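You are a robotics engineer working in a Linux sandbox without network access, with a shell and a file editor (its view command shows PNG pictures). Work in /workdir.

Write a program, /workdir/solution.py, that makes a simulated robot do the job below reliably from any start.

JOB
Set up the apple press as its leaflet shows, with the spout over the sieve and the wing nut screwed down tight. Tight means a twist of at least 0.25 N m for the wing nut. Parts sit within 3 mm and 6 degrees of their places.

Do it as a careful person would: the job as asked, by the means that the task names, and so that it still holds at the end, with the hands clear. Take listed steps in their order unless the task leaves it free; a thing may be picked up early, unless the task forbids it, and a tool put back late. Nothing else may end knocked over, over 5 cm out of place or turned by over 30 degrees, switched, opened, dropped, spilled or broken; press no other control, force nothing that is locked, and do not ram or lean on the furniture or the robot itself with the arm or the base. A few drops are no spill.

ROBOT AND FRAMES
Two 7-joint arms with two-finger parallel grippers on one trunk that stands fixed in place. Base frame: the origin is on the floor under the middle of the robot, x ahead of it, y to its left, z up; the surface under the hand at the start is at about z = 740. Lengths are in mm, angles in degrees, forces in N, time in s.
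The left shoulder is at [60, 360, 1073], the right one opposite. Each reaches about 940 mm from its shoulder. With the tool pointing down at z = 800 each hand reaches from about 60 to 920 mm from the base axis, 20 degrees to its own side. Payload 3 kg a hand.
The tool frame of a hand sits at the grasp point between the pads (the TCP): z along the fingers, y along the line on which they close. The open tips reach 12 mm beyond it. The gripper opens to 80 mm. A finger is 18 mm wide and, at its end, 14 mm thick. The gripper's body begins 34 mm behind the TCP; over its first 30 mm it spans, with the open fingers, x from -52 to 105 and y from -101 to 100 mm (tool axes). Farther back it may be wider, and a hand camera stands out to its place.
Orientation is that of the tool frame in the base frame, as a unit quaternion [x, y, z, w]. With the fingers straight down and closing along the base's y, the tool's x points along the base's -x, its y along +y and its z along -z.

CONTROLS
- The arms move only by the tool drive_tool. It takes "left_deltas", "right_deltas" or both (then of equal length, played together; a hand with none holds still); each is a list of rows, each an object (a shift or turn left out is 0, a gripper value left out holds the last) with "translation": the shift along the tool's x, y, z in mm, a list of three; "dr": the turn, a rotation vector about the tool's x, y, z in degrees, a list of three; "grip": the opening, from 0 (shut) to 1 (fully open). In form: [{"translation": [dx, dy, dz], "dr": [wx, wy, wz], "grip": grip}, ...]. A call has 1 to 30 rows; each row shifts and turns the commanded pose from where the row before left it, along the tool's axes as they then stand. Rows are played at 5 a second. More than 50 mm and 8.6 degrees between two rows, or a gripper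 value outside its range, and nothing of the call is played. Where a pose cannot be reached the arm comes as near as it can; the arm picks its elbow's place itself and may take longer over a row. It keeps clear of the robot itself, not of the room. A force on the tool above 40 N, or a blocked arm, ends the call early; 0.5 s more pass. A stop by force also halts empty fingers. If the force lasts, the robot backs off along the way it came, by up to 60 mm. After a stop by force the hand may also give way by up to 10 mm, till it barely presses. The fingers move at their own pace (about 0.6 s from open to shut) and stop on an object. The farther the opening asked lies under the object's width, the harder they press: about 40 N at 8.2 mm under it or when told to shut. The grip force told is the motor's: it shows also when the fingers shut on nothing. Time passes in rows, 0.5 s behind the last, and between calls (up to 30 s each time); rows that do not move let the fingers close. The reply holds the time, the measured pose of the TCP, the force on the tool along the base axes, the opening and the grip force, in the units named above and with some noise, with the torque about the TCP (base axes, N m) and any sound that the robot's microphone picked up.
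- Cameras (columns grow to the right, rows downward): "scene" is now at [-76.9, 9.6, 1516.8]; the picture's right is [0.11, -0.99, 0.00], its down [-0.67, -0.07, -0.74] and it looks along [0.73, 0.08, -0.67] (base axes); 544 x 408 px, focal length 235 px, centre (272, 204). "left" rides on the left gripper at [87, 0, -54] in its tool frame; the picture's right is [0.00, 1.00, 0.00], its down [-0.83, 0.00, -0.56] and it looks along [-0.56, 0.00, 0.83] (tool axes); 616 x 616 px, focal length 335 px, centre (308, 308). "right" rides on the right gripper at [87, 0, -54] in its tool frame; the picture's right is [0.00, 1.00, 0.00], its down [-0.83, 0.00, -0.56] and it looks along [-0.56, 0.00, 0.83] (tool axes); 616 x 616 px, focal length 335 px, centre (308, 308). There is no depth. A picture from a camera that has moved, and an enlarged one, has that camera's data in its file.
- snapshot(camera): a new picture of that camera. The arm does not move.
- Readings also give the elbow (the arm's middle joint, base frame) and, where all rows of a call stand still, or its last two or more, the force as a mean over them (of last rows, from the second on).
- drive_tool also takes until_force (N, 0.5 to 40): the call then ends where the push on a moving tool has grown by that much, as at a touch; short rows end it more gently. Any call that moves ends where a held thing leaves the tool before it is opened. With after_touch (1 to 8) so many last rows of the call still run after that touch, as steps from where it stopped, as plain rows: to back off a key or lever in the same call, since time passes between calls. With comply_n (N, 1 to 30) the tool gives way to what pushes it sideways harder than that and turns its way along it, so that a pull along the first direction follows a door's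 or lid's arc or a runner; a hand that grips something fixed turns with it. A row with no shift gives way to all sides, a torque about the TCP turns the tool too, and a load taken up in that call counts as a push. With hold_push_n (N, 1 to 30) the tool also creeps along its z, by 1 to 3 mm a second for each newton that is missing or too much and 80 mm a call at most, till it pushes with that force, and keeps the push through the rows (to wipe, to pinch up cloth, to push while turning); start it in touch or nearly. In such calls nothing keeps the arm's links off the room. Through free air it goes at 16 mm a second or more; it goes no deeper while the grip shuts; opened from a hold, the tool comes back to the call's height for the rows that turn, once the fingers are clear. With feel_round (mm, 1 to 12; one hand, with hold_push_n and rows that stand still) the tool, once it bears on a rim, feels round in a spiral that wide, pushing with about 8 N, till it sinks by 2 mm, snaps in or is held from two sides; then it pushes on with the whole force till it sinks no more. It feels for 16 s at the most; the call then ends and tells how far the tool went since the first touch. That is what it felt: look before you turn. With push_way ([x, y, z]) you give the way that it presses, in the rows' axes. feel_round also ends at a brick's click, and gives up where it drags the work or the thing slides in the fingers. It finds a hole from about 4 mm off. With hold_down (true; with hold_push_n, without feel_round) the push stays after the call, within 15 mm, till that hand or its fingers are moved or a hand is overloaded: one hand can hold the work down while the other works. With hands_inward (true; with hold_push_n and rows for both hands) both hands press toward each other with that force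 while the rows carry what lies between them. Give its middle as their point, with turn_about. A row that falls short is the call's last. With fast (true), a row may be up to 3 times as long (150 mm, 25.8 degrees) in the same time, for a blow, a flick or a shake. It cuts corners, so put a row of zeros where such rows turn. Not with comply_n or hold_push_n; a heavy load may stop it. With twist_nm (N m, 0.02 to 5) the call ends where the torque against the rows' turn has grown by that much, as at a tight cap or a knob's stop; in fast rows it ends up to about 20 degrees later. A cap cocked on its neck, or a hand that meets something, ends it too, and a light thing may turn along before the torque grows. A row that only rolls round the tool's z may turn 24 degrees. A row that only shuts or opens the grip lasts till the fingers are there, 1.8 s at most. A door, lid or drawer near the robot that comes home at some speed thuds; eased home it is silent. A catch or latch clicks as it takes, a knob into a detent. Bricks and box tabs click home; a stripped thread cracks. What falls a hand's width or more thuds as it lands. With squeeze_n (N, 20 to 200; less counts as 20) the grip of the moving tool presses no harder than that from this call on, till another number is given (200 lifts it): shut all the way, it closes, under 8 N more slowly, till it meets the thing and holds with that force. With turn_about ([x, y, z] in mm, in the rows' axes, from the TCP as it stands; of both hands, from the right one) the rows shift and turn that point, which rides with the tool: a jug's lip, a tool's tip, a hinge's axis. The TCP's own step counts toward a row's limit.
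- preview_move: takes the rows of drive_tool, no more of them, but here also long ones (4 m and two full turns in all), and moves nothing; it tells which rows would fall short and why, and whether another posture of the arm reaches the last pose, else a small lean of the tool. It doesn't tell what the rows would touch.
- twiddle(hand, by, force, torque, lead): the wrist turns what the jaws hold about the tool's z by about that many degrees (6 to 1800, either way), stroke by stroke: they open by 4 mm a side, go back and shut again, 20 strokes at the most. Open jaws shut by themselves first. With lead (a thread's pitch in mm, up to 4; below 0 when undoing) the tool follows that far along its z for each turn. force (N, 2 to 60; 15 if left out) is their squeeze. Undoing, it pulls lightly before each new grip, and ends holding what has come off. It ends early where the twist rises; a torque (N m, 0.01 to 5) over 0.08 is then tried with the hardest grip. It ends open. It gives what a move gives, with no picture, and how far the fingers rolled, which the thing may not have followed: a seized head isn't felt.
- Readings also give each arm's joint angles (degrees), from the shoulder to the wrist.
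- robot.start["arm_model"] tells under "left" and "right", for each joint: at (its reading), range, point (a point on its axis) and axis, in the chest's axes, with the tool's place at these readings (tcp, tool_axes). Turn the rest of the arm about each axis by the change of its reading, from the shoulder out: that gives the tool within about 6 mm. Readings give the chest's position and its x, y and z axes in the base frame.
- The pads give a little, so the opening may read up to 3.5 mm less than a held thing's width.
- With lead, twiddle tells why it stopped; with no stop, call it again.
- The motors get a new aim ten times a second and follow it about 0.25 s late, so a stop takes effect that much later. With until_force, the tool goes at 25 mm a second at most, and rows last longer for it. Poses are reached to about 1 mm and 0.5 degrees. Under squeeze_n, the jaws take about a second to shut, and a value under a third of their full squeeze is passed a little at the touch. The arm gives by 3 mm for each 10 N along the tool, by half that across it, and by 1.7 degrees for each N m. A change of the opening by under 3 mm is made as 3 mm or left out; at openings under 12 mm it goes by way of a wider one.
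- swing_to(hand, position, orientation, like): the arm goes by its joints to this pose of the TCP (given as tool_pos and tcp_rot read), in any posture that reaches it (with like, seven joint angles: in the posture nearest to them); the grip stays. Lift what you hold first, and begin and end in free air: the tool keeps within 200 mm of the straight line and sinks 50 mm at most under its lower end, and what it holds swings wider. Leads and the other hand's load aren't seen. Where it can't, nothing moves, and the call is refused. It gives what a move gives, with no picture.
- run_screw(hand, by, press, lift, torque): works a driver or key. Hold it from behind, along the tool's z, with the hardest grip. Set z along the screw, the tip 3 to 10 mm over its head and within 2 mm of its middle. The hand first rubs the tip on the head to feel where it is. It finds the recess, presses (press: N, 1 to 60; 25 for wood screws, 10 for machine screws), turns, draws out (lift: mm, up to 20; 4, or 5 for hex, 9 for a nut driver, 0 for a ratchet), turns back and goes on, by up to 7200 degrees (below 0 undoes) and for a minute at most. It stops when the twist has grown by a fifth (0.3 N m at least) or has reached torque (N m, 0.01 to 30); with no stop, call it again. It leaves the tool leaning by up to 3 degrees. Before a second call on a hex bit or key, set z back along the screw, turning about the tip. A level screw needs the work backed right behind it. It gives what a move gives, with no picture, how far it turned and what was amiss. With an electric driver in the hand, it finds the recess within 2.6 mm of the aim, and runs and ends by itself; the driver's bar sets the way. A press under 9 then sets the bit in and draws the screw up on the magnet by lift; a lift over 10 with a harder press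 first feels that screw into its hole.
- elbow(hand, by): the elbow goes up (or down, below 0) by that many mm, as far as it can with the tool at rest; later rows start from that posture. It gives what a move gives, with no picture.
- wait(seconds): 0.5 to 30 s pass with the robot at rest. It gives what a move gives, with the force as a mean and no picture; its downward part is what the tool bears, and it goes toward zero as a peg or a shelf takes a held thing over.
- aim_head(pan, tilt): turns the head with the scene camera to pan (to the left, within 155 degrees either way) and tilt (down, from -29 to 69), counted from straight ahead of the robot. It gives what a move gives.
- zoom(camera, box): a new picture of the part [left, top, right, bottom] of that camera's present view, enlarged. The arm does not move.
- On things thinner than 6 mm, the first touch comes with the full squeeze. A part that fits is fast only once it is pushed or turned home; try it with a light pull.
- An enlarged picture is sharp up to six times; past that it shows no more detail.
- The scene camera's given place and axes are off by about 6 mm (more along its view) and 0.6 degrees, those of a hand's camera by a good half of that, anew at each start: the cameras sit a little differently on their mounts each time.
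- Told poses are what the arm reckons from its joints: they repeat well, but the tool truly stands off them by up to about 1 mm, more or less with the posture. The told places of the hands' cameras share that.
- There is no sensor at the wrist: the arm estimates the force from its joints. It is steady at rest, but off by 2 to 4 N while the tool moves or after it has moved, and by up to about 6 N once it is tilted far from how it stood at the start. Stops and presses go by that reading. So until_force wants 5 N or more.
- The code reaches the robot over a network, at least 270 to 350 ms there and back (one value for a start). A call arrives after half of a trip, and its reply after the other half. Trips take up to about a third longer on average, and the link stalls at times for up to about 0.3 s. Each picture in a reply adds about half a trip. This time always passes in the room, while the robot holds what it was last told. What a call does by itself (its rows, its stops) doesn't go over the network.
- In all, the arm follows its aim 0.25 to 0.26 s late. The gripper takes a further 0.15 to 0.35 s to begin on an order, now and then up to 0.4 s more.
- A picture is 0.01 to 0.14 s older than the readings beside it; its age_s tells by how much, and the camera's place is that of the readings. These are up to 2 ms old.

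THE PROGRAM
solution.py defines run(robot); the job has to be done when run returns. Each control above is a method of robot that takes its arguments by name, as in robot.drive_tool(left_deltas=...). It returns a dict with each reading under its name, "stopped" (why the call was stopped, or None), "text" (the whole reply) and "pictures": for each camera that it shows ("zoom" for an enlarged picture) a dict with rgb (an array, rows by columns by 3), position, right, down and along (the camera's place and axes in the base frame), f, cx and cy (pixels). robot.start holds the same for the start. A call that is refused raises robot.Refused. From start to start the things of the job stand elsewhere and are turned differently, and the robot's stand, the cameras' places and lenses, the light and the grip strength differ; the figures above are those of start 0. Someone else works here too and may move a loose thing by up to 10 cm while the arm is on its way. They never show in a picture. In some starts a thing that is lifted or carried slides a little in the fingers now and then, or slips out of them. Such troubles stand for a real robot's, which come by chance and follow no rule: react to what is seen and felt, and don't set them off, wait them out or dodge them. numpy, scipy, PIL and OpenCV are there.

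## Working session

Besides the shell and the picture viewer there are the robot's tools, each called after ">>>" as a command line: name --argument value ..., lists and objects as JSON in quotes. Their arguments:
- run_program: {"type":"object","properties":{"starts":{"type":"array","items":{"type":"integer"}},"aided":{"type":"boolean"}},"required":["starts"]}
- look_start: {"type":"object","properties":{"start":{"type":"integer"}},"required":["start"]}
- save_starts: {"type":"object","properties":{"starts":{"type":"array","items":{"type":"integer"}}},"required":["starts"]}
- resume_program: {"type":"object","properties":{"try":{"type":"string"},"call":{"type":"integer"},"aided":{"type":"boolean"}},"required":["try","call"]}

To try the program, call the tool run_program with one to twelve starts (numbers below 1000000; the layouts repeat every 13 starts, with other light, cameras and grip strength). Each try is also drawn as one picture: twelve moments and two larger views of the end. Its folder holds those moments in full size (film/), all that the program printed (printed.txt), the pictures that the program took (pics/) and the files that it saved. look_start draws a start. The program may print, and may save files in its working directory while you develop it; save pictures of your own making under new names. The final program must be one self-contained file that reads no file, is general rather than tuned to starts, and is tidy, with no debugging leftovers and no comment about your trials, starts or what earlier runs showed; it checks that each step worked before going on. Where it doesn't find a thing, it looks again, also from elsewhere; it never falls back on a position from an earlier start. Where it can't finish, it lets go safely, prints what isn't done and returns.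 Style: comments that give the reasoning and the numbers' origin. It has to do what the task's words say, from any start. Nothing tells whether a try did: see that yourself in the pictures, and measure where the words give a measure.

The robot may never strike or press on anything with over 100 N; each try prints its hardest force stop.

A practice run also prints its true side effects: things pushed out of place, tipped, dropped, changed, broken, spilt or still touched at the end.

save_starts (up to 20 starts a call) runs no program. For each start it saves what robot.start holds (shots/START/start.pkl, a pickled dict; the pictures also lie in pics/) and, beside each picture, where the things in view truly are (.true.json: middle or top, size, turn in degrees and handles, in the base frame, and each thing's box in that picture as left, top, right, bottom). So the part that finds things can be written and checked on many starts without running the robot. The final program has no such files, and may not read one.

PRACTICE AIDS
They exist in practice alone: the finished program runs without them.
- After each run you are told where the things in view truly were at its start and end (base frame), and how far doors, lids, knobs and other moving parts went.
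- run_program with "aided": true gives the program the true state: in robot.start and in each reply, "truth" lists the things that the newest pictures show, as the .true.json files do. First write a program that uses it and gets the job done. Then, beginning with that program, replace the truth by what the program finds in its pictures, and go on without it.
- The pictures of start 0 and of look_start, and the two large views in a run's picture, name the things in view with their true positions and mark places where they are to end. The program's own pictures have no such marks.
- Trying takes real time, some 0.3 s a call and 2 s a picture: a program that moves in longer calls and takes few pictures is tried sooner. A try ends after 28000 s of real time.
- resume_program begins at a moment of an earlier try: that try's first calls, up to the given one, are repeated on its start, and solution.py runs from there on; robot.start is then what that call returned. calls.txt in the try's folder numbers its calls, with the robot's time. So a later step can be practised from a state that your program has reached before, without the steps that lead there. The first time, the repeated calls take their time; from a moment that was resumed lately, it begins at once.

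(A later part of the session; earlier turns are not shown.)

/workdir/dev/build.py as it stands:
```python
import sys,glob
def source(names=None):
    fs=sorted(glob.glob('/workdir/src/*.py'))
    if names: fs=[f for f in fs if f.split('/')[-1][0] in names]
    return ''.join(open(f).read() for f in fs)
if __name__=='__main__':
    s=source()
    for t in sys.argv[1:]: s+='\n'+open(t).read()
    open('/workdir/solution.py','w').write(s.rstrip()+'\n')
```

View /tmp/m.png

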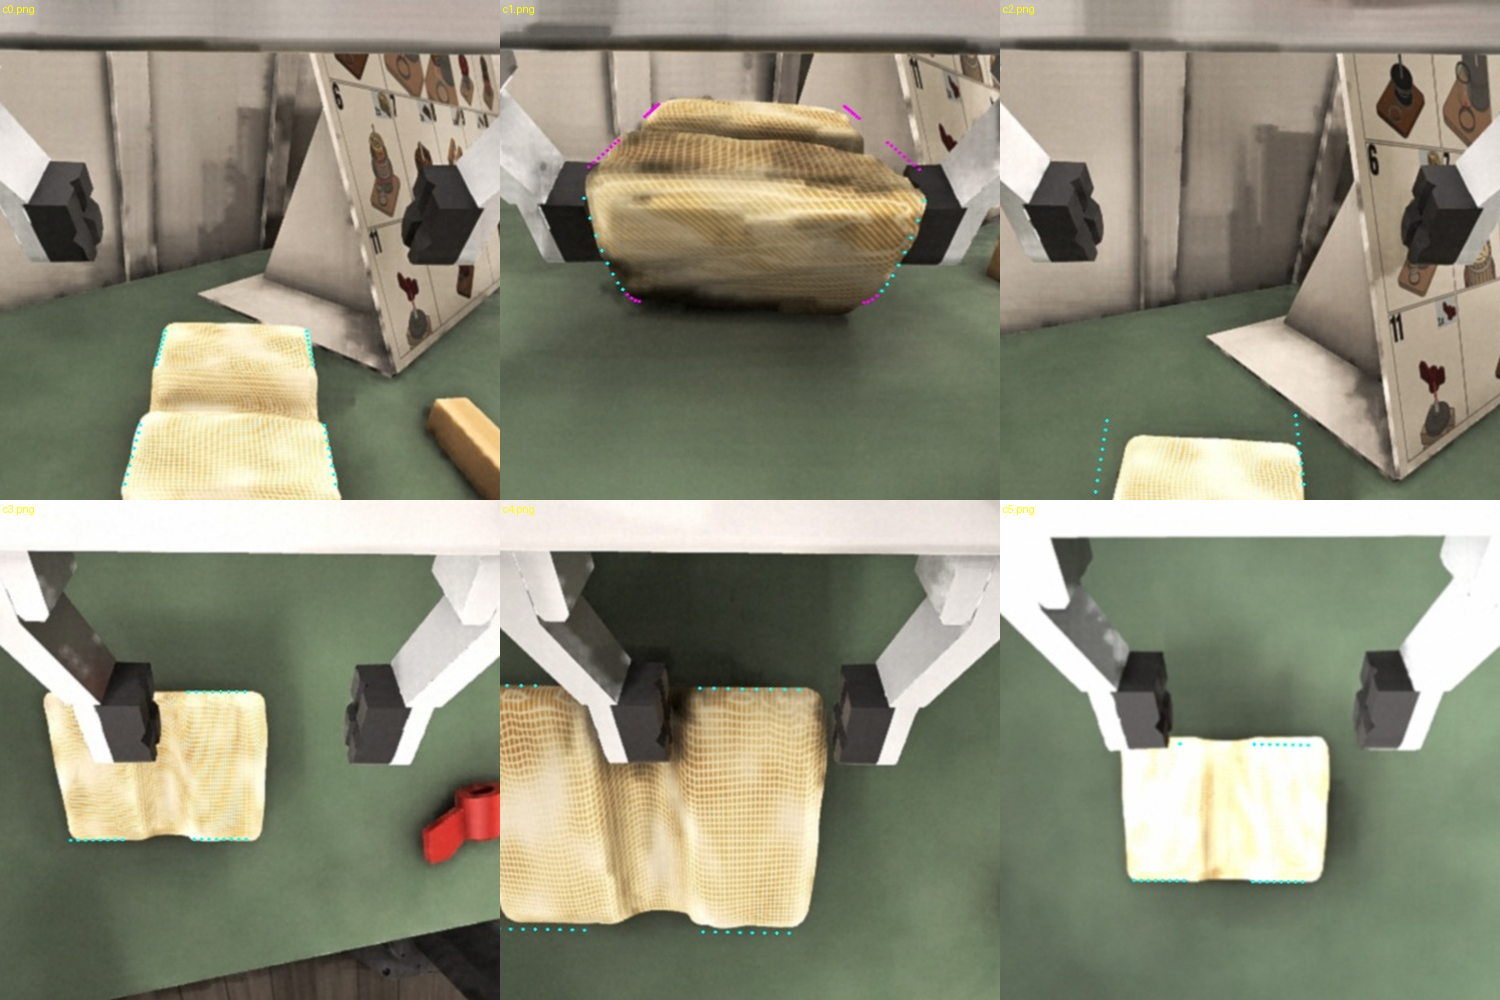

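```bash
cd /workdir && cat dev/common.py dev/edges.py dev/t_find.py dev/t_grip.py dev/t_det.py; ls dev
```

```text
import sys; sys.path.insert(0,'/workdir/dev')
from build import source
exec(compile(source(),'src','exec'))
import pickle,glob,json,time
from PIL import Image
np.set_printoptions(precision=2,suppress=True,linewidth=170)
def tile(L,out='/tmp/m.png',cols=3,size=None):
    if size: L=[cv2.resize(np.ascontiguousarray(i),(size,size*i.shape[0]//i.shape[1]),interpolation=cv2.INTER_AREA) for i in L]
    cols=min(cols,len(L)); h=max(i.shape[0] for i in L); w=max(i.shape[1] for i in L)
    W=np.zeros((h*((len(L)+cols-1)//cols),w*cols,3),np.uint8)
    for k,i in enumerate(L): W[h*(k//cols):h*(k//cols)+i.shape[0],w*(k%cols):w*(k%cols)+i.shape[1]]=i
    Image.fromarray(W).save(out)
def toolpose(r,h): return pose_of(Rotation.from_quat(r[h+'_tcp_rot']).as_matrix().T,r[h+'_tool_pos'])
NAMES={'press stand':'stand','juice beaker':'beaker','juice sieve':'sieve','drip pan':'pan','slatted cage':'cage','apple pulp bag':'bag','half-moon board':'board','pressing block':'block','pressure plate':'plate','wing nut':'nut'}
def true_poses(truth):
    out=[]
    for t in truth:
        n=NAMES.get(t['name']); 
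        if not n: continue
        x,y,_=t['centre']; yaw=t['yaw']; z=t['foot_top_z'][0]
        T={'stand':flat_pose(x,y,z,yaw+90)@shift(30),'pan':flat_pose(x,y,z,yaw-90)@shift(-10.5),'bag':flat_pose(x,y,z,yaw)@shift(0,-27),'board':flat_pose(x,y,z,yaw)@shift(0,-27.3),
           'nut':flat_pose(x,y,z+15,yaw-180)@turn(-90*EX)@shift(0,0,-20)}.get(n,flat_pose(x,y,z,yaw))
        out.append((n,T))
    return out
SURVEYS=sorted(glob.glob('/workdir/runs/01[12]_start*/survey.pkl'))
def draw(view,things,rgb,scale=1):
    im=cv2.resize(np.ascontiguousarray(rgb),None,fx=scale,fy=scale,interpolation=cv2.INTER_CUBIC)
    for sh,T in things:
        P,n,w,d=outline(sh,T,view,[t for t in things if t[1] is not T])
        for p,ww in zip((view.project(P)+.5)*scale-.5,w): cv2.circle(im,tuple((p*16).astype(int)),14,(0,255,255) if ww>0.41 else (255,0,255),-1,cv2.LINE_AA,4)
    return im[::-1,::-1]
def told_tool(p): return pose_of([p['right'],p['down'],p['along']],p['position'])@inv(CAMERA)
KINDS=dict(stand=STAND,pan=PAN,cage=CAGE,bag=BAG,board=BOARD,block=BLOCK,plate=PLATE,nut=NUT,sieve=SIEVE,beaker=BEAKER)
def perr(kind,T,tp):
    d=min((difference(T,X) for n,X in tp if KINDS[n] is kind),key=lambda d:norm(d[:3])); 
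    return np.r_[d[:2],wrap(d[5],kind.period) if kind.period else 0]
# per edge group: how often it is found, and its offsets along its two face normals.  edges.py kind
import sys; sys.path.insert(0,'/workdir/dev')
import build
_src=build.source()
build.source=lambda names=None:_src.replace("        self.edges = np.vstack([self.edges, rows])\n","        self.edges = np.vstack([self.edges, rows]); GROUP.update({r.tobytes():(id(self),len(GROUP)) for r in rows})\n").replace("EX, EY, EZ = np.eye(3)","EX, EY, EZ = np.eye(3); GROUP={}")
exec(open('/workdir/dev/common.py').read())
ALLK={k.name:k for k in (STAND,)+PARTS}
def load_fit(f):
    d=pickle.load(open(f,'rb')); run=f.split('/fits')[0]
    calls=[int(l.split()[0]) for l in open(run+'/log.txt') if ' snapshot ' in l or ' zoom ' in l]
    pf=sorted((p for p in glob.glob(run+'/pics/*.png') if '/000_' not in p),key=lambda p:int(p.split('/')[-1].split('_')[0]))[calls.index(d['pic']):]
    rgb=np.array(Image.open(pf[0]).convert('RGB'))
    import re
    op=[float(re.search(r' o=([-\d.]+)',l)[1]) for l in open(run+'/log.txt') if re.match(r' *\d+ t=',l) and int(l.split()[0])<d['pic']][-1]
    mount=CAMERA if d['frame'] is None else inv(d['frame'])@d['pose']
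    v=hand_view(dict(rgb=rgb,f=d['f'],cx=d['centre'][0]+.5,cy=d['centre'][1]+.5),d['pose']@inv(mount),mount,op); v.raw=rgb
    return d,v,[(ALLK[n].shape,P) for n,P in d['others']]
def samples(name):
    kind=KINDS[name]; out=[]
    for f in sorted(glob.glob(f'/workdir/runs/02*/fits/*_{name}.pkl')):
        d=pickle.load(open(f,'rb'))
        if d['share']>0.45 and abs((d['X']@inv(kind.rest))[2,3]-740)<1.2 and lean_of(kind,d['X'])<2 and d['pic']:
            d,v,o=load_fit(f); X=d['X']@inv(kind.rest); out.append(([v],flat_pose(X[0,3],X[1,3],740,yaw_of(X))@kind.rest,o))
    out=out[::1+len(out)//60]
    CAL=pickle.load(open('/workdir/dev/cal.pkl','rb'))
    for f in SURVEYS[::2]:
        truth,log,start=pickle.load(open(f,'rb')); tp=true_poses(truth)
        views=[hand_view(e['pic'],shift(*CAL[f,e['side']][2])@told_tool(e['pic']),CAL[f,e['side']][0],80) for e in log if e['tag'] in('survey','stand')]
        T=[T for n,T in tp if n==name][0]; o=[(KINDS[n].shape,P) for n,P in tp if P is not T and norm(P[:2,3]-T[:2,3])<250]
        out.append((best_views(kind,T,views,o)[:4],T,o))
    return out
if __name__=='__main__':
    name=sys.argv[1]; kind=KINDS[name]; sh=kind.shape; S=samples(name); E0=sh.edges.copy()
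    gid=np.array([GROUP[r.tobytes()][1] for r in E0]); gs=sorted(set(gid)); R={g:[] for g in gs}; shares=[]
    for views,T,o in S:
        sh.edges=E0; T,share=fit(sh,T,views,(2,2,.05,.01,.01,2 if kind.period else .01),o); shares.append(share)
        for v in views:
            for g in gs:
                sh.edges=E0[gid==g]; P,n,w,dr=outline(sh,T,v,o)
                if not len(P): continue
                E=sh.edges[cKDTree(apply(T,sh.edges[:,:3])).query(P)[1]]
                size=v.pixel_size(P.mean(0)); px=v.project(P); off,st=nearest_edges(v,px,n,dr,np.full(len(P),max(2,2.0/size)))
                J=np.stack([((v.project(P+E[:,k:k+3]@T[:3,:3].T*.1)-px)*n).sum(1)*10*size for k in(6,9)],1)
                R[g].append(np.c_[off*size,st,J,w,np.full(len(P),size)])
    print(len(S),'samples; shares',np.percentile(shares,[0,10,50,90]).round(2))
    for g in gs:
        if not R[g]: continue
        r=np.vstack(R[g]); E=E0[gid==g]; ok=r[:,1]>.03; w=ok/(r[:,5]+.3)**2; x=np.zeros(2)
        for _ in range(8):
            ww=w/(1+((r[:,0]-r[:,2:4]@x)/.4)**2); x=np.linalg.solve(r[:,2:4].T@(r[:,2:4]*ww[:,None])+np.eye(2)*.01*ww.sum()+1e-9*np.eye(2),r[:,2:4].T@(r[:,0]*ww))
        hit=lambda x,m:(ok&(np.abs(r[:,0]-r[:,2:4]@x)<np.maximum(.5,.6*r[:,5])))[m].mean() if m.any() else np.nan
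        print(f"{str(E[0,:3].round(1)):22s} r{norm(E[0,:2]):5.1f} a{E[0,6:9].round(0).astype(int)} b{E[0,9:12].round(1)} wt{r[:,4].sum()/len(S):5.1f} hit out {hit(0*x,r[:,4]==1):.2f}>{hit(x,r[:,4]==1):.2f} in {hit(0*x,r[:,4]<1):.2f}>{hit(x,r[:,4]<1):.2f} st{np.median(r[:,1]):.2f} da {x[0]:5.2f} db {x[1]:5.2f}")
from common import *
ALLK={k.name:k for k in (STAND,)+PARTS}
def load(f):
    d=pickle.load(open(f,'rb')); views=[]
    for raw,pose,ff,c,free in d['views']:
        v=View(dict(rgb=raw,f=ff,cx=c[0]+.5,cy=c[1]+.5),pose); v.free=np.unpackbits(free)[:v.free.size].reshape(v.free.shape); v.raw=raw; v.inside=v.free; views.append(v)
    d['views']=views; return d
if __name__=='__main__':
  _ff=find_fallen
  def find_fallen(kind,views,spot,known,tilts):
    t=time.process_time(); r=_ff(kind,views,spot,known,tilts)
    print('   fallen',kind.name,tilts[0],None if r[0] is None else (apply(r[0],kind.shape.middle),round(lean_of(kind,r[0]))),round(r[1],2),f'{time.process_time()-t:.0f}s'); return r
  _st=settle
  def settle(kind,T,views,known):
    r=_st(kind,T,views,known); print(f' [{r[1]:.2f} {lean_of(kind,r[0]):.0f}]',end=''); return r
  import common; common.settle=settle; common.find_fallen=find_fallen
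  for f in sorted(sum([glob.glob(f'/workdir/runs/{a}') for a in sys.argv[1:]],[])):
    d=load(f); s=Scene.__new__(Scene); s.things=[Thing(ALLK[n],T) for n,T in d['known']]; s.stand=s.things[0]; s.built=d.get('built',[0]*14); s.top=np.ones((len(AREA[0]),len(AREA[1])),bool)
    for last in ([d['last'],None] if d['last'] is not None else [None]):
        th=Thing(ALLK[d['kind']],last); t=time.process_time()
        r=s.find_at(th,d['spot'],d['views'])
        tr=min((np.array(t_['centre']) for t_ in d['truth'] if KINDS.get(NAMES.get(t_['name']))is th.kind),key=lambda c:norm(c-d['spot'])) if d['truth'] else None
        print(f.split('runs/')[1],d['kind'],last is not None,r,th.pose is not None and (th.middle,round(lean_of(th.kind,th.pose),1),round(yaw_of(th.pose),1)),tr,f'{time.process_time()-t:.1f}s',flush=True)
__name__='x'; exec(open('/workdir/dev/edges.py').read())
class A:
    holding=True; offset=np.zeros(3)
class J(Job):
    def __init__(s): pass
    def shoot(s,arm): return Shot(None,s.tool,0)
    def view_of(s,arm,shot): return s.view
    def near(s,*a): return s.others
rng=np.random.default_rng(0); R={}; FIRST={}
fs=[f for f in sorted(glob.glob('/workdir/runs/02[2-9]*/fits/*_*.pkl')) if 'truth' not in f and not f.endswith('b.pkl')]
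ref=None
for f in fs:
    d=pickle.load(open(f,'rb')); name=f.split('_')[-1][:-4]
    if d['frame'] is None: ref=None; continue
    if len(sys.argv)>1 and name not in sys.argv[1:]: continue
    d,v,o=load_fit(f); kind=KINDS[name]; j=J(); j.tool,j.view,j.others=d['frame'],v,o
    first=ref is None
    if first:
        a=A(); a.held=Thing(kind); a.grip=inv(d['frame'])@d['T']; ok=j.measure_grip(a,True); ref=a.grip; m=kind.shape.middle
        FIRST.setdefault(name,[]).append(f"{norm(apply(d['frame']@ref,m)-apply(d['T'],m)):.1f}{'' if ok else '!'}")
    if first: continue
    out=[]
    for slide in (np.zeros(6),np.r_[rng.uniform(-7,7),0,rng.uniform(-5,5),0,rng.uniform(-10,10),0]):
        a=A(); a.held=Thing(kind); a.grip=nudged(SAME,slide)@ref; ok=j.measure_grip(a)
        m=kind.shape.middle; out.append((ok,norm(apply(a.grip,m)-apply(ref,m)),norm(rotvec_of(a.grip@inv(ref)))))
    R.setdefault(name,[]).append((f[18:].split('/')[0][5:]+':'+f.split('/')[-1][:4],*out))
for n,L in R.items():
    for k,t in((1,'still'),(2,'slid ')):
        e=np.array([l[k][1:] for l in L]); print(n,t,len(L),'median',np.median(e,0).round(1),'p90',np.percentile(e,90,0).round(1),*[f"{l[0]}{'' if l[k][0] else '!'}({l[k][1]:.0f},{l[k][2]:.0f})" for l in L if not l[k][0] or l[k][1]>2 or l[k][2]>4])
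for n in FIRST: print(n,*FIRST[n])
exec(open('/workdir/dev/common.py').read())
import build
_s=build.source().replace("    poses = []\n    for share, T in sorted(found","    DBG[:]=sorted([e[0] for e in found])[::-1]\n    poses = []\n    for share, T in sorted(found"); DBG=[]; exec(_s); KINDS.update(stand=STAND,pan=PAN,cage=CAGE,bag=BAG,board=BOARD,block=BLOCK,plate=PLATE,nut=NUT,sieve=SIEVE,beaker=BEAKER)
CAL=pickle.load(open('/workdir/dev/cal.pkl','rb'))
for f in SURVEYS[int(sys.argv[1])::int(sys.argv[2])]:
    truth,log,start=pickle.load(open(f,'rb')); tp=true_poses(truth)
    L=[e for e in log if e['tag'] in('survey','stand')]
    views=[hand_view(e['pic'],shift(*CAL[f,e['side']][2])@told_tool(e['pic']),CAL[f,e['side']][0],80) for e in L]
    views=[v for v,e in zip(views,L) if e['tag']=='survey']
    known=[(STAND.shape,CAL[f,'left'][1])]; t=time.time(); s=''; top=table_map(views)
    for kind in PARTS:
        r=detect(kind,views,top,known,kind.count); known+=[(kind.shape,T) for T in r]
        e=np.array([perr(kind,T,tp) for T in r]).reshape(-1,3); sc=np.r_[DBG,0,0,0,0,0]
        bad=len(r)<kind.count or np.abs(e).max()>2.5
        s+=f" {kind.name.split()[-1]} {sc[kind.count-1]:.2f}/{sc[kind.count]:.2f}"+(f" !!{e.round(1).tolist()}" if bad else '')
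    print(f[-13:-11],s,round(time.time()-t,1),flush=True)
build.py
cal.pkl
common.py
crop.py
dims_fing.py
dims_parts.py
dims_stand.py
dims_stand2.py
edges.py
endcheck.py
fit0.py
kin.py
lg.py
lib0.py
mk.sh
mont.py
off.py
p.py
slides.py
t.py
t_clutter.py
t_det.py
t_find.py
t_grip.py
t_plan.py
trace.py
x_log.py
x_nut.py
x_run.py
x_survey.py
```

```bash
cd /workdir && wc -l src/*.py && cat src/a_geom.py src/b_shapes.py
```

```text
   223 src/a_geom.py
   108 src/b_shapes.py
    36 src/c_kinds.py
   426 src/d_vision.py
   199 src/e_arm.py
   271 src/f_plan.py
   690 src/g_job.py
  1953 total
import itertools
from collections import Counter, namedtuple
from contextlib import contextmanager
from functools import cached_property

import cv2
import numpy as np
from scipy import ndimage
from scipy.spatial import cKDTree
from scipy.spatial.transform import Rotation

# ======================================================================================
# Geometry.  Lengths in mm, angles in degrees, poses as 4 x 4 matrices.
# ======================================================================================
EX, EY, EZ = np.eye(3)
SAME = np.eye(4)


def norm(v):
    return np.linalg.norm(v, axis=-1)


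def unit(v):
    return v / np.maximum(norm(v), 1e-9)[..., None]


def wrap(angle, period=360.0):
    return (angle + period / 2) % period - period / 2


def pose_of(axes, position=(0.0, 0.0, 0.0)):
    """The pose with these x, y and z axes, which need not be quite square."""
    T = np.eye(4)
    T[:3, :3] = Rotation.from_matrix(np.array(axes, float).T).as_matrix()
    T[:3, 3] = position
    return T


def shift(x=0.0, y=0.0, z=0.0):
    T = np.eye(4)
    T[:3, 3] = x, y, z
    return T


def turn(rotvec):
    T = np.eye(4)
    T[:3, :3] = cv2.Rodrigues(np.radians(rotvec).astype(float))[0]
    return T


def inv(T):
    return np.linalg.inv(T)


def apply(T, points):
    return np.asarray(points, float) @ T[:3, :3].T + T[:3, 3]


def rotvec_of(T):
    return Rotation.from_matrix(T[..., :3, :3]).as_rotvec(degrees=True)


def heading(v):
    return float(np.degrees(np.arctan2(v[1], v[0])))


def yaw_of(T):
    return heading(T[:3, 0])


def tilt_of(T):
    return float(np.degrees(np.arccos(np.clip(T[2, 2], -1, 1))))


def flat_pose(x, y, z, yaw):
    return shift(x, y, z) @ turn(yaw * EZ)


def raised(T, by):
    return shift(z=by) @ T


def nudged(T, step):
    """T shifted by step[:3] and turned by step[3:] about its own origin, along the outer axes."""
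    out = turn(step[3:]) @ T
    out[:3, 3] = T[:3, 3] + step[:3]
    return out


def difference(A, B):
    """The step that nudges B onto A."""
    return np.r_[A[:3, 3] - B[:3, 3], rotvec_of(A @ inv(B))]


def arc(radius, start=0.0, end=360.0, count=24):
    a = np.radians(np.linspace(start, end, count, endpoint=end - start < 360))
    return np.c_[np.cos(a), np.sin(a)] * radius


def rectangle(x0, x1, y0, y1):
    return np.array([[x0, y0], [x1, y0], [x1, y1], [x0, y1]], float)


def span(half, step):
    """Values from -half to half, with 0 among them."""
    return np.arange(-(half // step), half // step + 1) * step


def grid(*axes):
    return np.stack(np.meshgrid(*axes, indexing="ij"), -1).reshape(-1, len(axes)).astype(float)


class Shape:
    """A rigid thing: convex solids (what hides), points on them (what is in the way), edges (what is seen).

    An edge sample is a point, the edge's direction, the normals of the two faces that meet there, the
    radius by which the edge is rounded, and a flag for a drawn line.  A rod's outline has no faces: both
    normals are zero, and its direction tells on which side of the axis it lies.
    """

    def __init__(self):
        self.solids = []
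        self.skin = np.zeros((0, 3))
        self.edges = np.zeros((0, 14))

    @cached_property
    def middle(self):
        return (self.skin.min(0) + self.skin.max(0)) / 2

    @cached_property
    def radius(self):
        return norm(self.skin - self.middle).max()

    def solid(self, outline, z0, z1, T=SAME):
        """A prism over a convex, anticlockwise outline."""
        side = np.roll(outline, -1, 0) - outline
        normals = np.vstack([unit(np.c_[side[:, 1], -side[:, 0], np.zeros(len(side))]), -EZ, EZ])
        offsets = np.r_[(normals[:-2, :2] * outline).sum(1), -z0, z1]
        rim = np.vstack([np.linspace(p, p + s, int(norm(s) / 5) + 1, endpoint=False) for p, s in zip(outline, side)])
        inner = grid(*[np.arange(low + 4, high - 2, 8) for low, high in zip(outline.min(0), outline.max(0))])
        inner = inner[(inner @ normals[:-2, :2].T < offsets[:-2]).all(1)]
        layers = [(rim, z) for z in np.linspace(z0, z1, int((z1 - z0) / 12) + 2)] + [(inner, z0), (inner, z1)]
        self.skin = np.vstack([self.skin] + [apply(T, np.c_[flat, np.full(len(flat), z)]) for flat, z in layers])
        normals = normals @ T[:3, :3].T
        self.solids.append((normals, offsets + normals @ T[:3, 3]))
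        return self

    def tube(self, inner, outer, z0, z1, start=0.0, end=360.0, count=16, T=SAME):
        """A round wall as a ring of convex pieces."""
        angles = np.linspace(start, end, count + 1)
        for a, b in zip(angles, angles[1:]):
            self.solid(np.vstack([arc(outer, a, b, 3), arc(inner, a, b, 2)[::-1]]), z0, z1, T)
        return self

    def edge(self, points, along, face_a, face_b, rounding=0.0, T=SAME, drawn=False):
        vectors = [np.broadcast_to(v, points.shape) @ T[:3, :3].T for v in (along, face_a, face_b)]
        rows = np.hstack([apply(T, points), *vectors, np.tile([rounding, drawn], (len(points), 1))])
        self.edges = np.vstack([self.edges, rows])
        return self

    def line(self, p, q, face_a, face_b, rounding=0.0, T=SAME, step=3.0, drawn=False):
        p, q = np.array(p, float), np.array(q, float)
        count = max(2, int(norm(q - p) / step))
        points = p + np.outer((np.arange(count) + 1) / (count + 1), q - p)
        return self.edge(points, unit(q - p), face_a, face_b, rounding, T, drawn)

    def circle(self, radius, z, up=1, out=1, rounding=0.0, start=0.0, end=360.0, T=SAME, step=3.0):
        """The rim between a level face (facing up or down) and a round wall (facing out or in).
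        The crease at a wall's foot shows as a lower rim would."""
        count = max(8, int(np.radians(end - start) * radius / step))
        radial = np.c_[arc(1.0, start, end, count), np.zeros(count)]
        points = radial * (radius - out * rounding) + (z - up * rounding) * EZ
        return self.edge(points, np.cross(EZ, radial), up * EZ, out * radial, rounding, T)

    def rod(self, radius, z0, z1, step=3.0):
        for ends in ((z0, z1), (z1, z0)):
            self.line(ends[0] * EZ, ends[1] * EZ, np.zeros(3), np.zeros(3), radius, step=step)
        return self

    def slab(self, outline, z0, z1, rounding=0.0, T=SAME, bottom=True, step=3.0):
        """A convex prism with all its edges."""
        self.solid(outline, z0, z1, T)
        side = np.roll(outline, -1, 0) - outline
        normals = unit(np.c_[side[:, 1], -side[:, 0], np.zeros(len(side))])
        before = np.roll(normals, 1, 0)
        inward = (normals + before) / (1 + (normals * before).sum(1, keepdims=True))
        core = np.c_[outline, np.zeros(len(outline))] - rounding * inward
        low, high = (z0 + rounding) * EZ, (z1 - rounding) * EZ
        for p, q, normal, last in zip(core, np.roll(core, -1, 0), normals, before):
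            self.line(p + high, q + high, EZ, normal, rounding, T, step)
            self.line(p + low, p + high, last, normal, rounding, T, step)
            if bottom:
                self.line(p + low, q + low, -EZ, normal, rounding, T, step)
        return self

    @cached_property
    def planes(self):
        """The normals and offsets of all faces, and where each solid's faces begin."""
        normals, offsets = zip(*self.solids)
        return np.vstack(normals).T, np.concatenate(offsets), np.cumsum([0] + [len(o) for o in offsets[:-1]])

    def hides(self, T, points, eye, slack=0.4):
        """Which of the points are hidden from the eye by this shape, standing at T and shrunk by slack."""
        back = inv(T)
        local, eye = apply(back, points), apply(back, eye)
        sight = unit(eye - local)
        hidden = norm(np.cross(self.middle - eye, sight)) < self.radius if self.solids else np.zeros(len(points), bool)
        if hidden.any():
            normals, offsets, first = self.planes
            start = (local + 2.0 * sight)[hidden]  # 2 mm off the point, so that an edge is not hidden by its own faces
            rate = (eye - start) @ normals
            at = (offsets - slack - start @ normals) / np.where(np.abs(rate) < 1e-9, 1e-9, rate)
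            enter = np.maximum.reduceat(np.where(rate < 0, at, 0.0), first, 1)
            leave = np.minimum.reduceat(np.where(rate >= 0, at, 1.0), first, 1)
            hidden[hidden] = (np.maximum(enter, 0.0) < np.minimum(leave, 1.0)).any(1)
        return hidden

    def distance(self, T, points):
        """A lower bound of each point's distance from this shape standing at T; below 0 inside it."""
        normals, offsets, first = self.planes
        return np.maximum.reduceat(apply(inv(T), points) @ normals - offsets, first, 1).min(1)


# ======================================================================================
# The things.  All sizes were measured in enlarged pictures of the hand cameras.
# Each part's origin is on its bottom, on the line where the spindle will be.
# ======================================================================================
TABLE_Z = 740.0
TIP_Z = 266.0  # the spindle's tip above the table
RING_X = -102.8  # the beaker's ring; the stand's x axis runs from it to the spindle


def stand_shape():
    s = Shape().solid(rectangle(-150, 90, -85, 85), 0, 18).solid(arc(45), 18, 73).solid(arc(57.75), 73.2, 80)
    s.solid(arc(6, count=8), 80, TIP_Z).rod(6, 100, 190, step=5)
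    for p, q, normal in (((-134, -83), (74, -83), -EY), ((-134, 83), (74, 83), EY),
                         ((-148, -69), (-148, 69), -EX), ((88, -69), (88, 69), EX)):
        s.line((*p, 16), (*q, 16), EZ, normal, 2, step=6).line((*p, 5.6), (*q, 5.6), -EZ, normal, 2, step=9)
    s.circle(57.75, 80, step=4).circle(57.75, 73.2, up=-1, step=6)
    ring = dict(T=shift(RING_X), step=5)
    s.circle(28.75, 23.2, out=-1, **ring).circle(32, 23.2, **ring)
    return s.circle(32, 18, up=-1, **ring).circle(28.75, 18, up=-1, out=-1, **ring)


def beaker_shape():
    s = Shape().tube(25.7, 28, 0, 50).solid(arc(26), 0, 3.5).circle(28, 50).circle(25.7, 50, out=-1).circle(28, 3.5, step=5)
    s.rod(28, 4, 46, step=8)
    s.solids = []  # glass hides nothing
    return s


def sieve_shape():
    s = Shape().tube(21, 29, 17.5, 27).solid(arc(23.5), 0, 17.5).rod(23.5, 2, 12)
    return s.circle(29, 25.8).circle(29, 17.5, up=-1).circle(21, 24.7, out=-1).circle(23.5, 0, up=-1, step=5)


def pan_shape():
    """The spout points along x."""
    s = Shape().tube(73.5, 76.7, 0, 20.8, 9, 351, 20).solid(arc(75), 0, 3.2).solid(arc(9, count=12), 0, 22.4)
    wall = dict(start=12, end=348, step=5)
    s.circle(76.9, 20.5, rounding=1.5, **wall).circle(73.4, 20.8, out=-1, **wall)
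    s.circle(76.6, 0, up=-1, rounding=1.2, **wall).circle(73.4, 3.1, up=-1, out=-1, **wall)
    s.circle(9.2, 22.5, rounding=1.2).circle(6.2, 22.4, out=-1, step=2).circle(9.2, 3.1, up=-1, step=2).rod(9.2, 5, 21, step=4)
    s.solid(rectangle(74, 98.5, -12, 12), 0, 3.2).line((98, -12, 0.3), (98, 12, 0.3), -EZ, EX, step=1.5)
    for sign in (1, -1):
        s.solid(rectangle(74, 98.5, sign * 10.5 - 1.5, sign * 10.5 + 1.5), 0, 21)
        for y, outward in ((sign * 12, sign * EY), (sign * 9, -sign * EY)):
            s.line((77, y, 21), (98.5, y, 21), EZ, outward, step=2).line((98.5, y, 3), (98.5, y, 21), EX, outward, step=2)
        s.line((77, sign * 12, 0.6), (98.5, sign * 12, 0.6), -EZ, sign * EY)
    for angle in (45, 135, 225, 315):  # the lugs that centre the cage
        s.solid(rectangle(64, 74, -4, 4), 3, 16, turn(angle * EZ))
    return s


def cage_shape():
    s = Shape()
    for angle in range(0, 360, 18):
        s.slab(rectangle(55, 62, -7.7, 7.7), 0, 80, 1.0, turn(angle * EZ), bottom=False, step=4)
    # The slats' upright edges lie too close together to tell apart; their tops and the hoops remain.
    s.edges = s.edges[np.abs(s.edges[:, 5]) < 0.5]
    for z in (8.5, 19, 60.5, 72):
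        radial = np.c_[arc(1.0, count=50), np.zeros(50)]
        s.edge(63.4 * radial + z * EZ, np.cross(EZ, radial), radial, radial)
    return s


def bag_shape():
    """Half a round, bulging along y.  The cloth is lumpy and lies about 1.5 mm inside the size that the
    fingers meet, so the exact place comes from the red zigzag seam on top."""
    s = Shape().tube(13, 52.5, 0, 72, 2, 178, 8)
    s.solids = Shape().tube(15, 49.5, 3, 68, 6, 174, 6).solids
    for z, up in ((69, 1), (2, -1)):
        s.circle(50.5, z, up=up, start=8, end=172, step=4)
        for sign in (1, -1):
            s.line((sign * 14, 3, z), (sign * 47, 3, z), up * EZ, -EY, step=4)
    seam = np.c_[arc(1.0, 22.5, 157.5, 24) * np.tile([[34], [30]], (12, 1)), np.full(24, 72)]
    for p, q in zip(seam, seam[1:]):
        s.line(p, q, EZ, EZ, step=1.5, drawn=True)
    return s


def board_shape():
    """Half a round, bulging along y, with a batten on top."""
    s = Shape().tube(7.5, 53.8, 0, 14, 1, 179, 8).slab(rectangle(-34, 34, 21.2, 37.3), 10, 32, 1.8, bottom=False)
    s.circle(53.8, 13.7, start=5, end=175).circle(53.8, 0, up=-1, start=5, end=175, step=5)
    s.circle(7.1, 13.7, out=-1, start=20, end=160, step=2)
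    for sign in (1, -1):
        s.line((sign * 9, 0.9, 13.7), (sign * 53, 0.9, 13.7), EZ, -EY).line((sign * 9, 1.2, 0), (sign * 53, 1.2, 0), -EZ, -EY)
    return s


def block_shape():
    return Shape().slab(rectangle(-42, 42, -10, 10), 0, 20, 1.35, step=2.5)


def plate_shape():
    s = Shape().solid(arc(38), 0, 5).solid(arc(15, count=16), 0, 18.5).solid(arc(13.5, count=16), 0, 20)
    s.circle(38, 5).circle(36, 7, step=6).circle(38, 0, up=-1).circle(15.8, 18.9, step=2)
    return s.circle(6.6, 20, out=-1, step=1.5)


def nut_shape():
    """The wings spread along x."""
    s = Shape().solid(arc(15, count=16), 0, 30).circle(14.7, 0, up=-1, step=2).circle(13.8, 29.8, step=2).rod(15, 0, 7)
    wing = np.array([(14, 6.9), (40, 16), (40, 40), (26.2, 40), (14, 29.1)])
    for angle in (0, 180):
        s.slab(wing, -3.6, 3.6, 1.0, turn(angle * EZ) @ turn(90 * EX), step=2.5)
    s.edges = s.edges[(norm(s.edges[:, :2]) > 16.5) | (s.edges[:, 12] != 1.0)]  # the wings' roots are in the hub
    return s
```

```bash
cd /workdir && cat src/c_kinds.py
```

```text
# A kind of thing.  `rest` is its pose when it lies on the table, `period` the turn after which it looks the
# same (0: round).  `colour` bounds its redness, blueness and lightness (logarithms, against the table's green);
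# that colour is looked for in the level cut at the height `cut`.
Kind = namedtuple("Kind", "name count shape rest period colour cut")
BROWN = ((0.33, -0.32, -0.7), (0.62, 0.0, 0.6))
RED = ((0.58, -0.02, -0.8), (1.5, 0.3, 0.6))
STAND = Kind("stand", 1, stand_shape(), SAME, 360, BROWN, 15)
PAN = Kind("drip pan", 1, pan_shape(), SAME, 360, RED, 12)
CAGE = Kind("cage", 1, cage_shape(), SAME, 18, ((0.17, -0.35, -0.8), (0.46, 0.0, 0.8)), 45)
BAG = Kind("pulp bag", 2, bag_shape(), SAME, 360, ((0.09, -0.18, 0.1), (0.29, 0.2, 1.2)), 45)
BOARD = Kind("half-moon board", 2, board_shape(), SAME, 360, BROWN, 10)
BLOCK = Kind("block", 4, block_shape(), SAME, 180, ((0.17, -0.3, -0.1), (0.39, 0.04, 0.9)), 12)
PLATE = Kind("pressure plate", 1, plate_shape(), SAME, 0, ((0.08, 0.1, -1.2), (0.22, 0.27, -0.05)), 5)
NUT = Kind("wing nut", 1, nut_shape(), shift(z=15) @ turn(-90 * EX) @ shift(z=-20), 360, RED, 15)
SIEVE = Kind("sieve", 1, sieve_shape(), SAME, 0, ((0.08, -1.2, -0.3), (0.4, -0.2, 0.9)), 23)
BEAKER = Kind("beaker", 1, beaker_shape(), SAME, 0, ((-0.06, 0.035, 0.08), (0.14, 0.2, 0.8)), 4)
# Large things come first, so that a piece of one isn't taken for a small thing of the same colour.
PARTS = (PAN, CAGE, BAG, BOARD, BLOCK, PLATE, NUT, SIEVE, BEAKER)
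TABLE_COLOUR = ((-0.08, -0.05, -0.9), (0.085, 0.075, 0.4))
LEAFLET_COLOUR = ((0.06, -0.05, -0.1), (0.26, 0.2, 1.3))
LEAFLET_SHAPE = Shape().solid(np.array([(-96.5, 0), (96.5, 0), (0, 265)]), -210, 210, turn(90 * EX))  # a tent of card


def lean_of(kind, T):
    """By how much a thing is tilted from the way it rests on the table."""
    return tilt_of(T @ inv(kind.rest))


def righted(kind, T):
    """Of the poses in which a thing looks as at T, the one that is tilted least."""
    flips = {BLOCK.name: [angle * EX for angle in (90, 180, 270)], CAGE.name: [180 * EX], NUT.name: [180 * EZ]}
    about = shift(*kind.shape.middle)
    alike = [T] + [T @ about @ turn(flip) @ inv(about) for flip in flips.get(kind.name, ())]
    return min(alike, key=lambda pose: lean_of(kind, pose))
```

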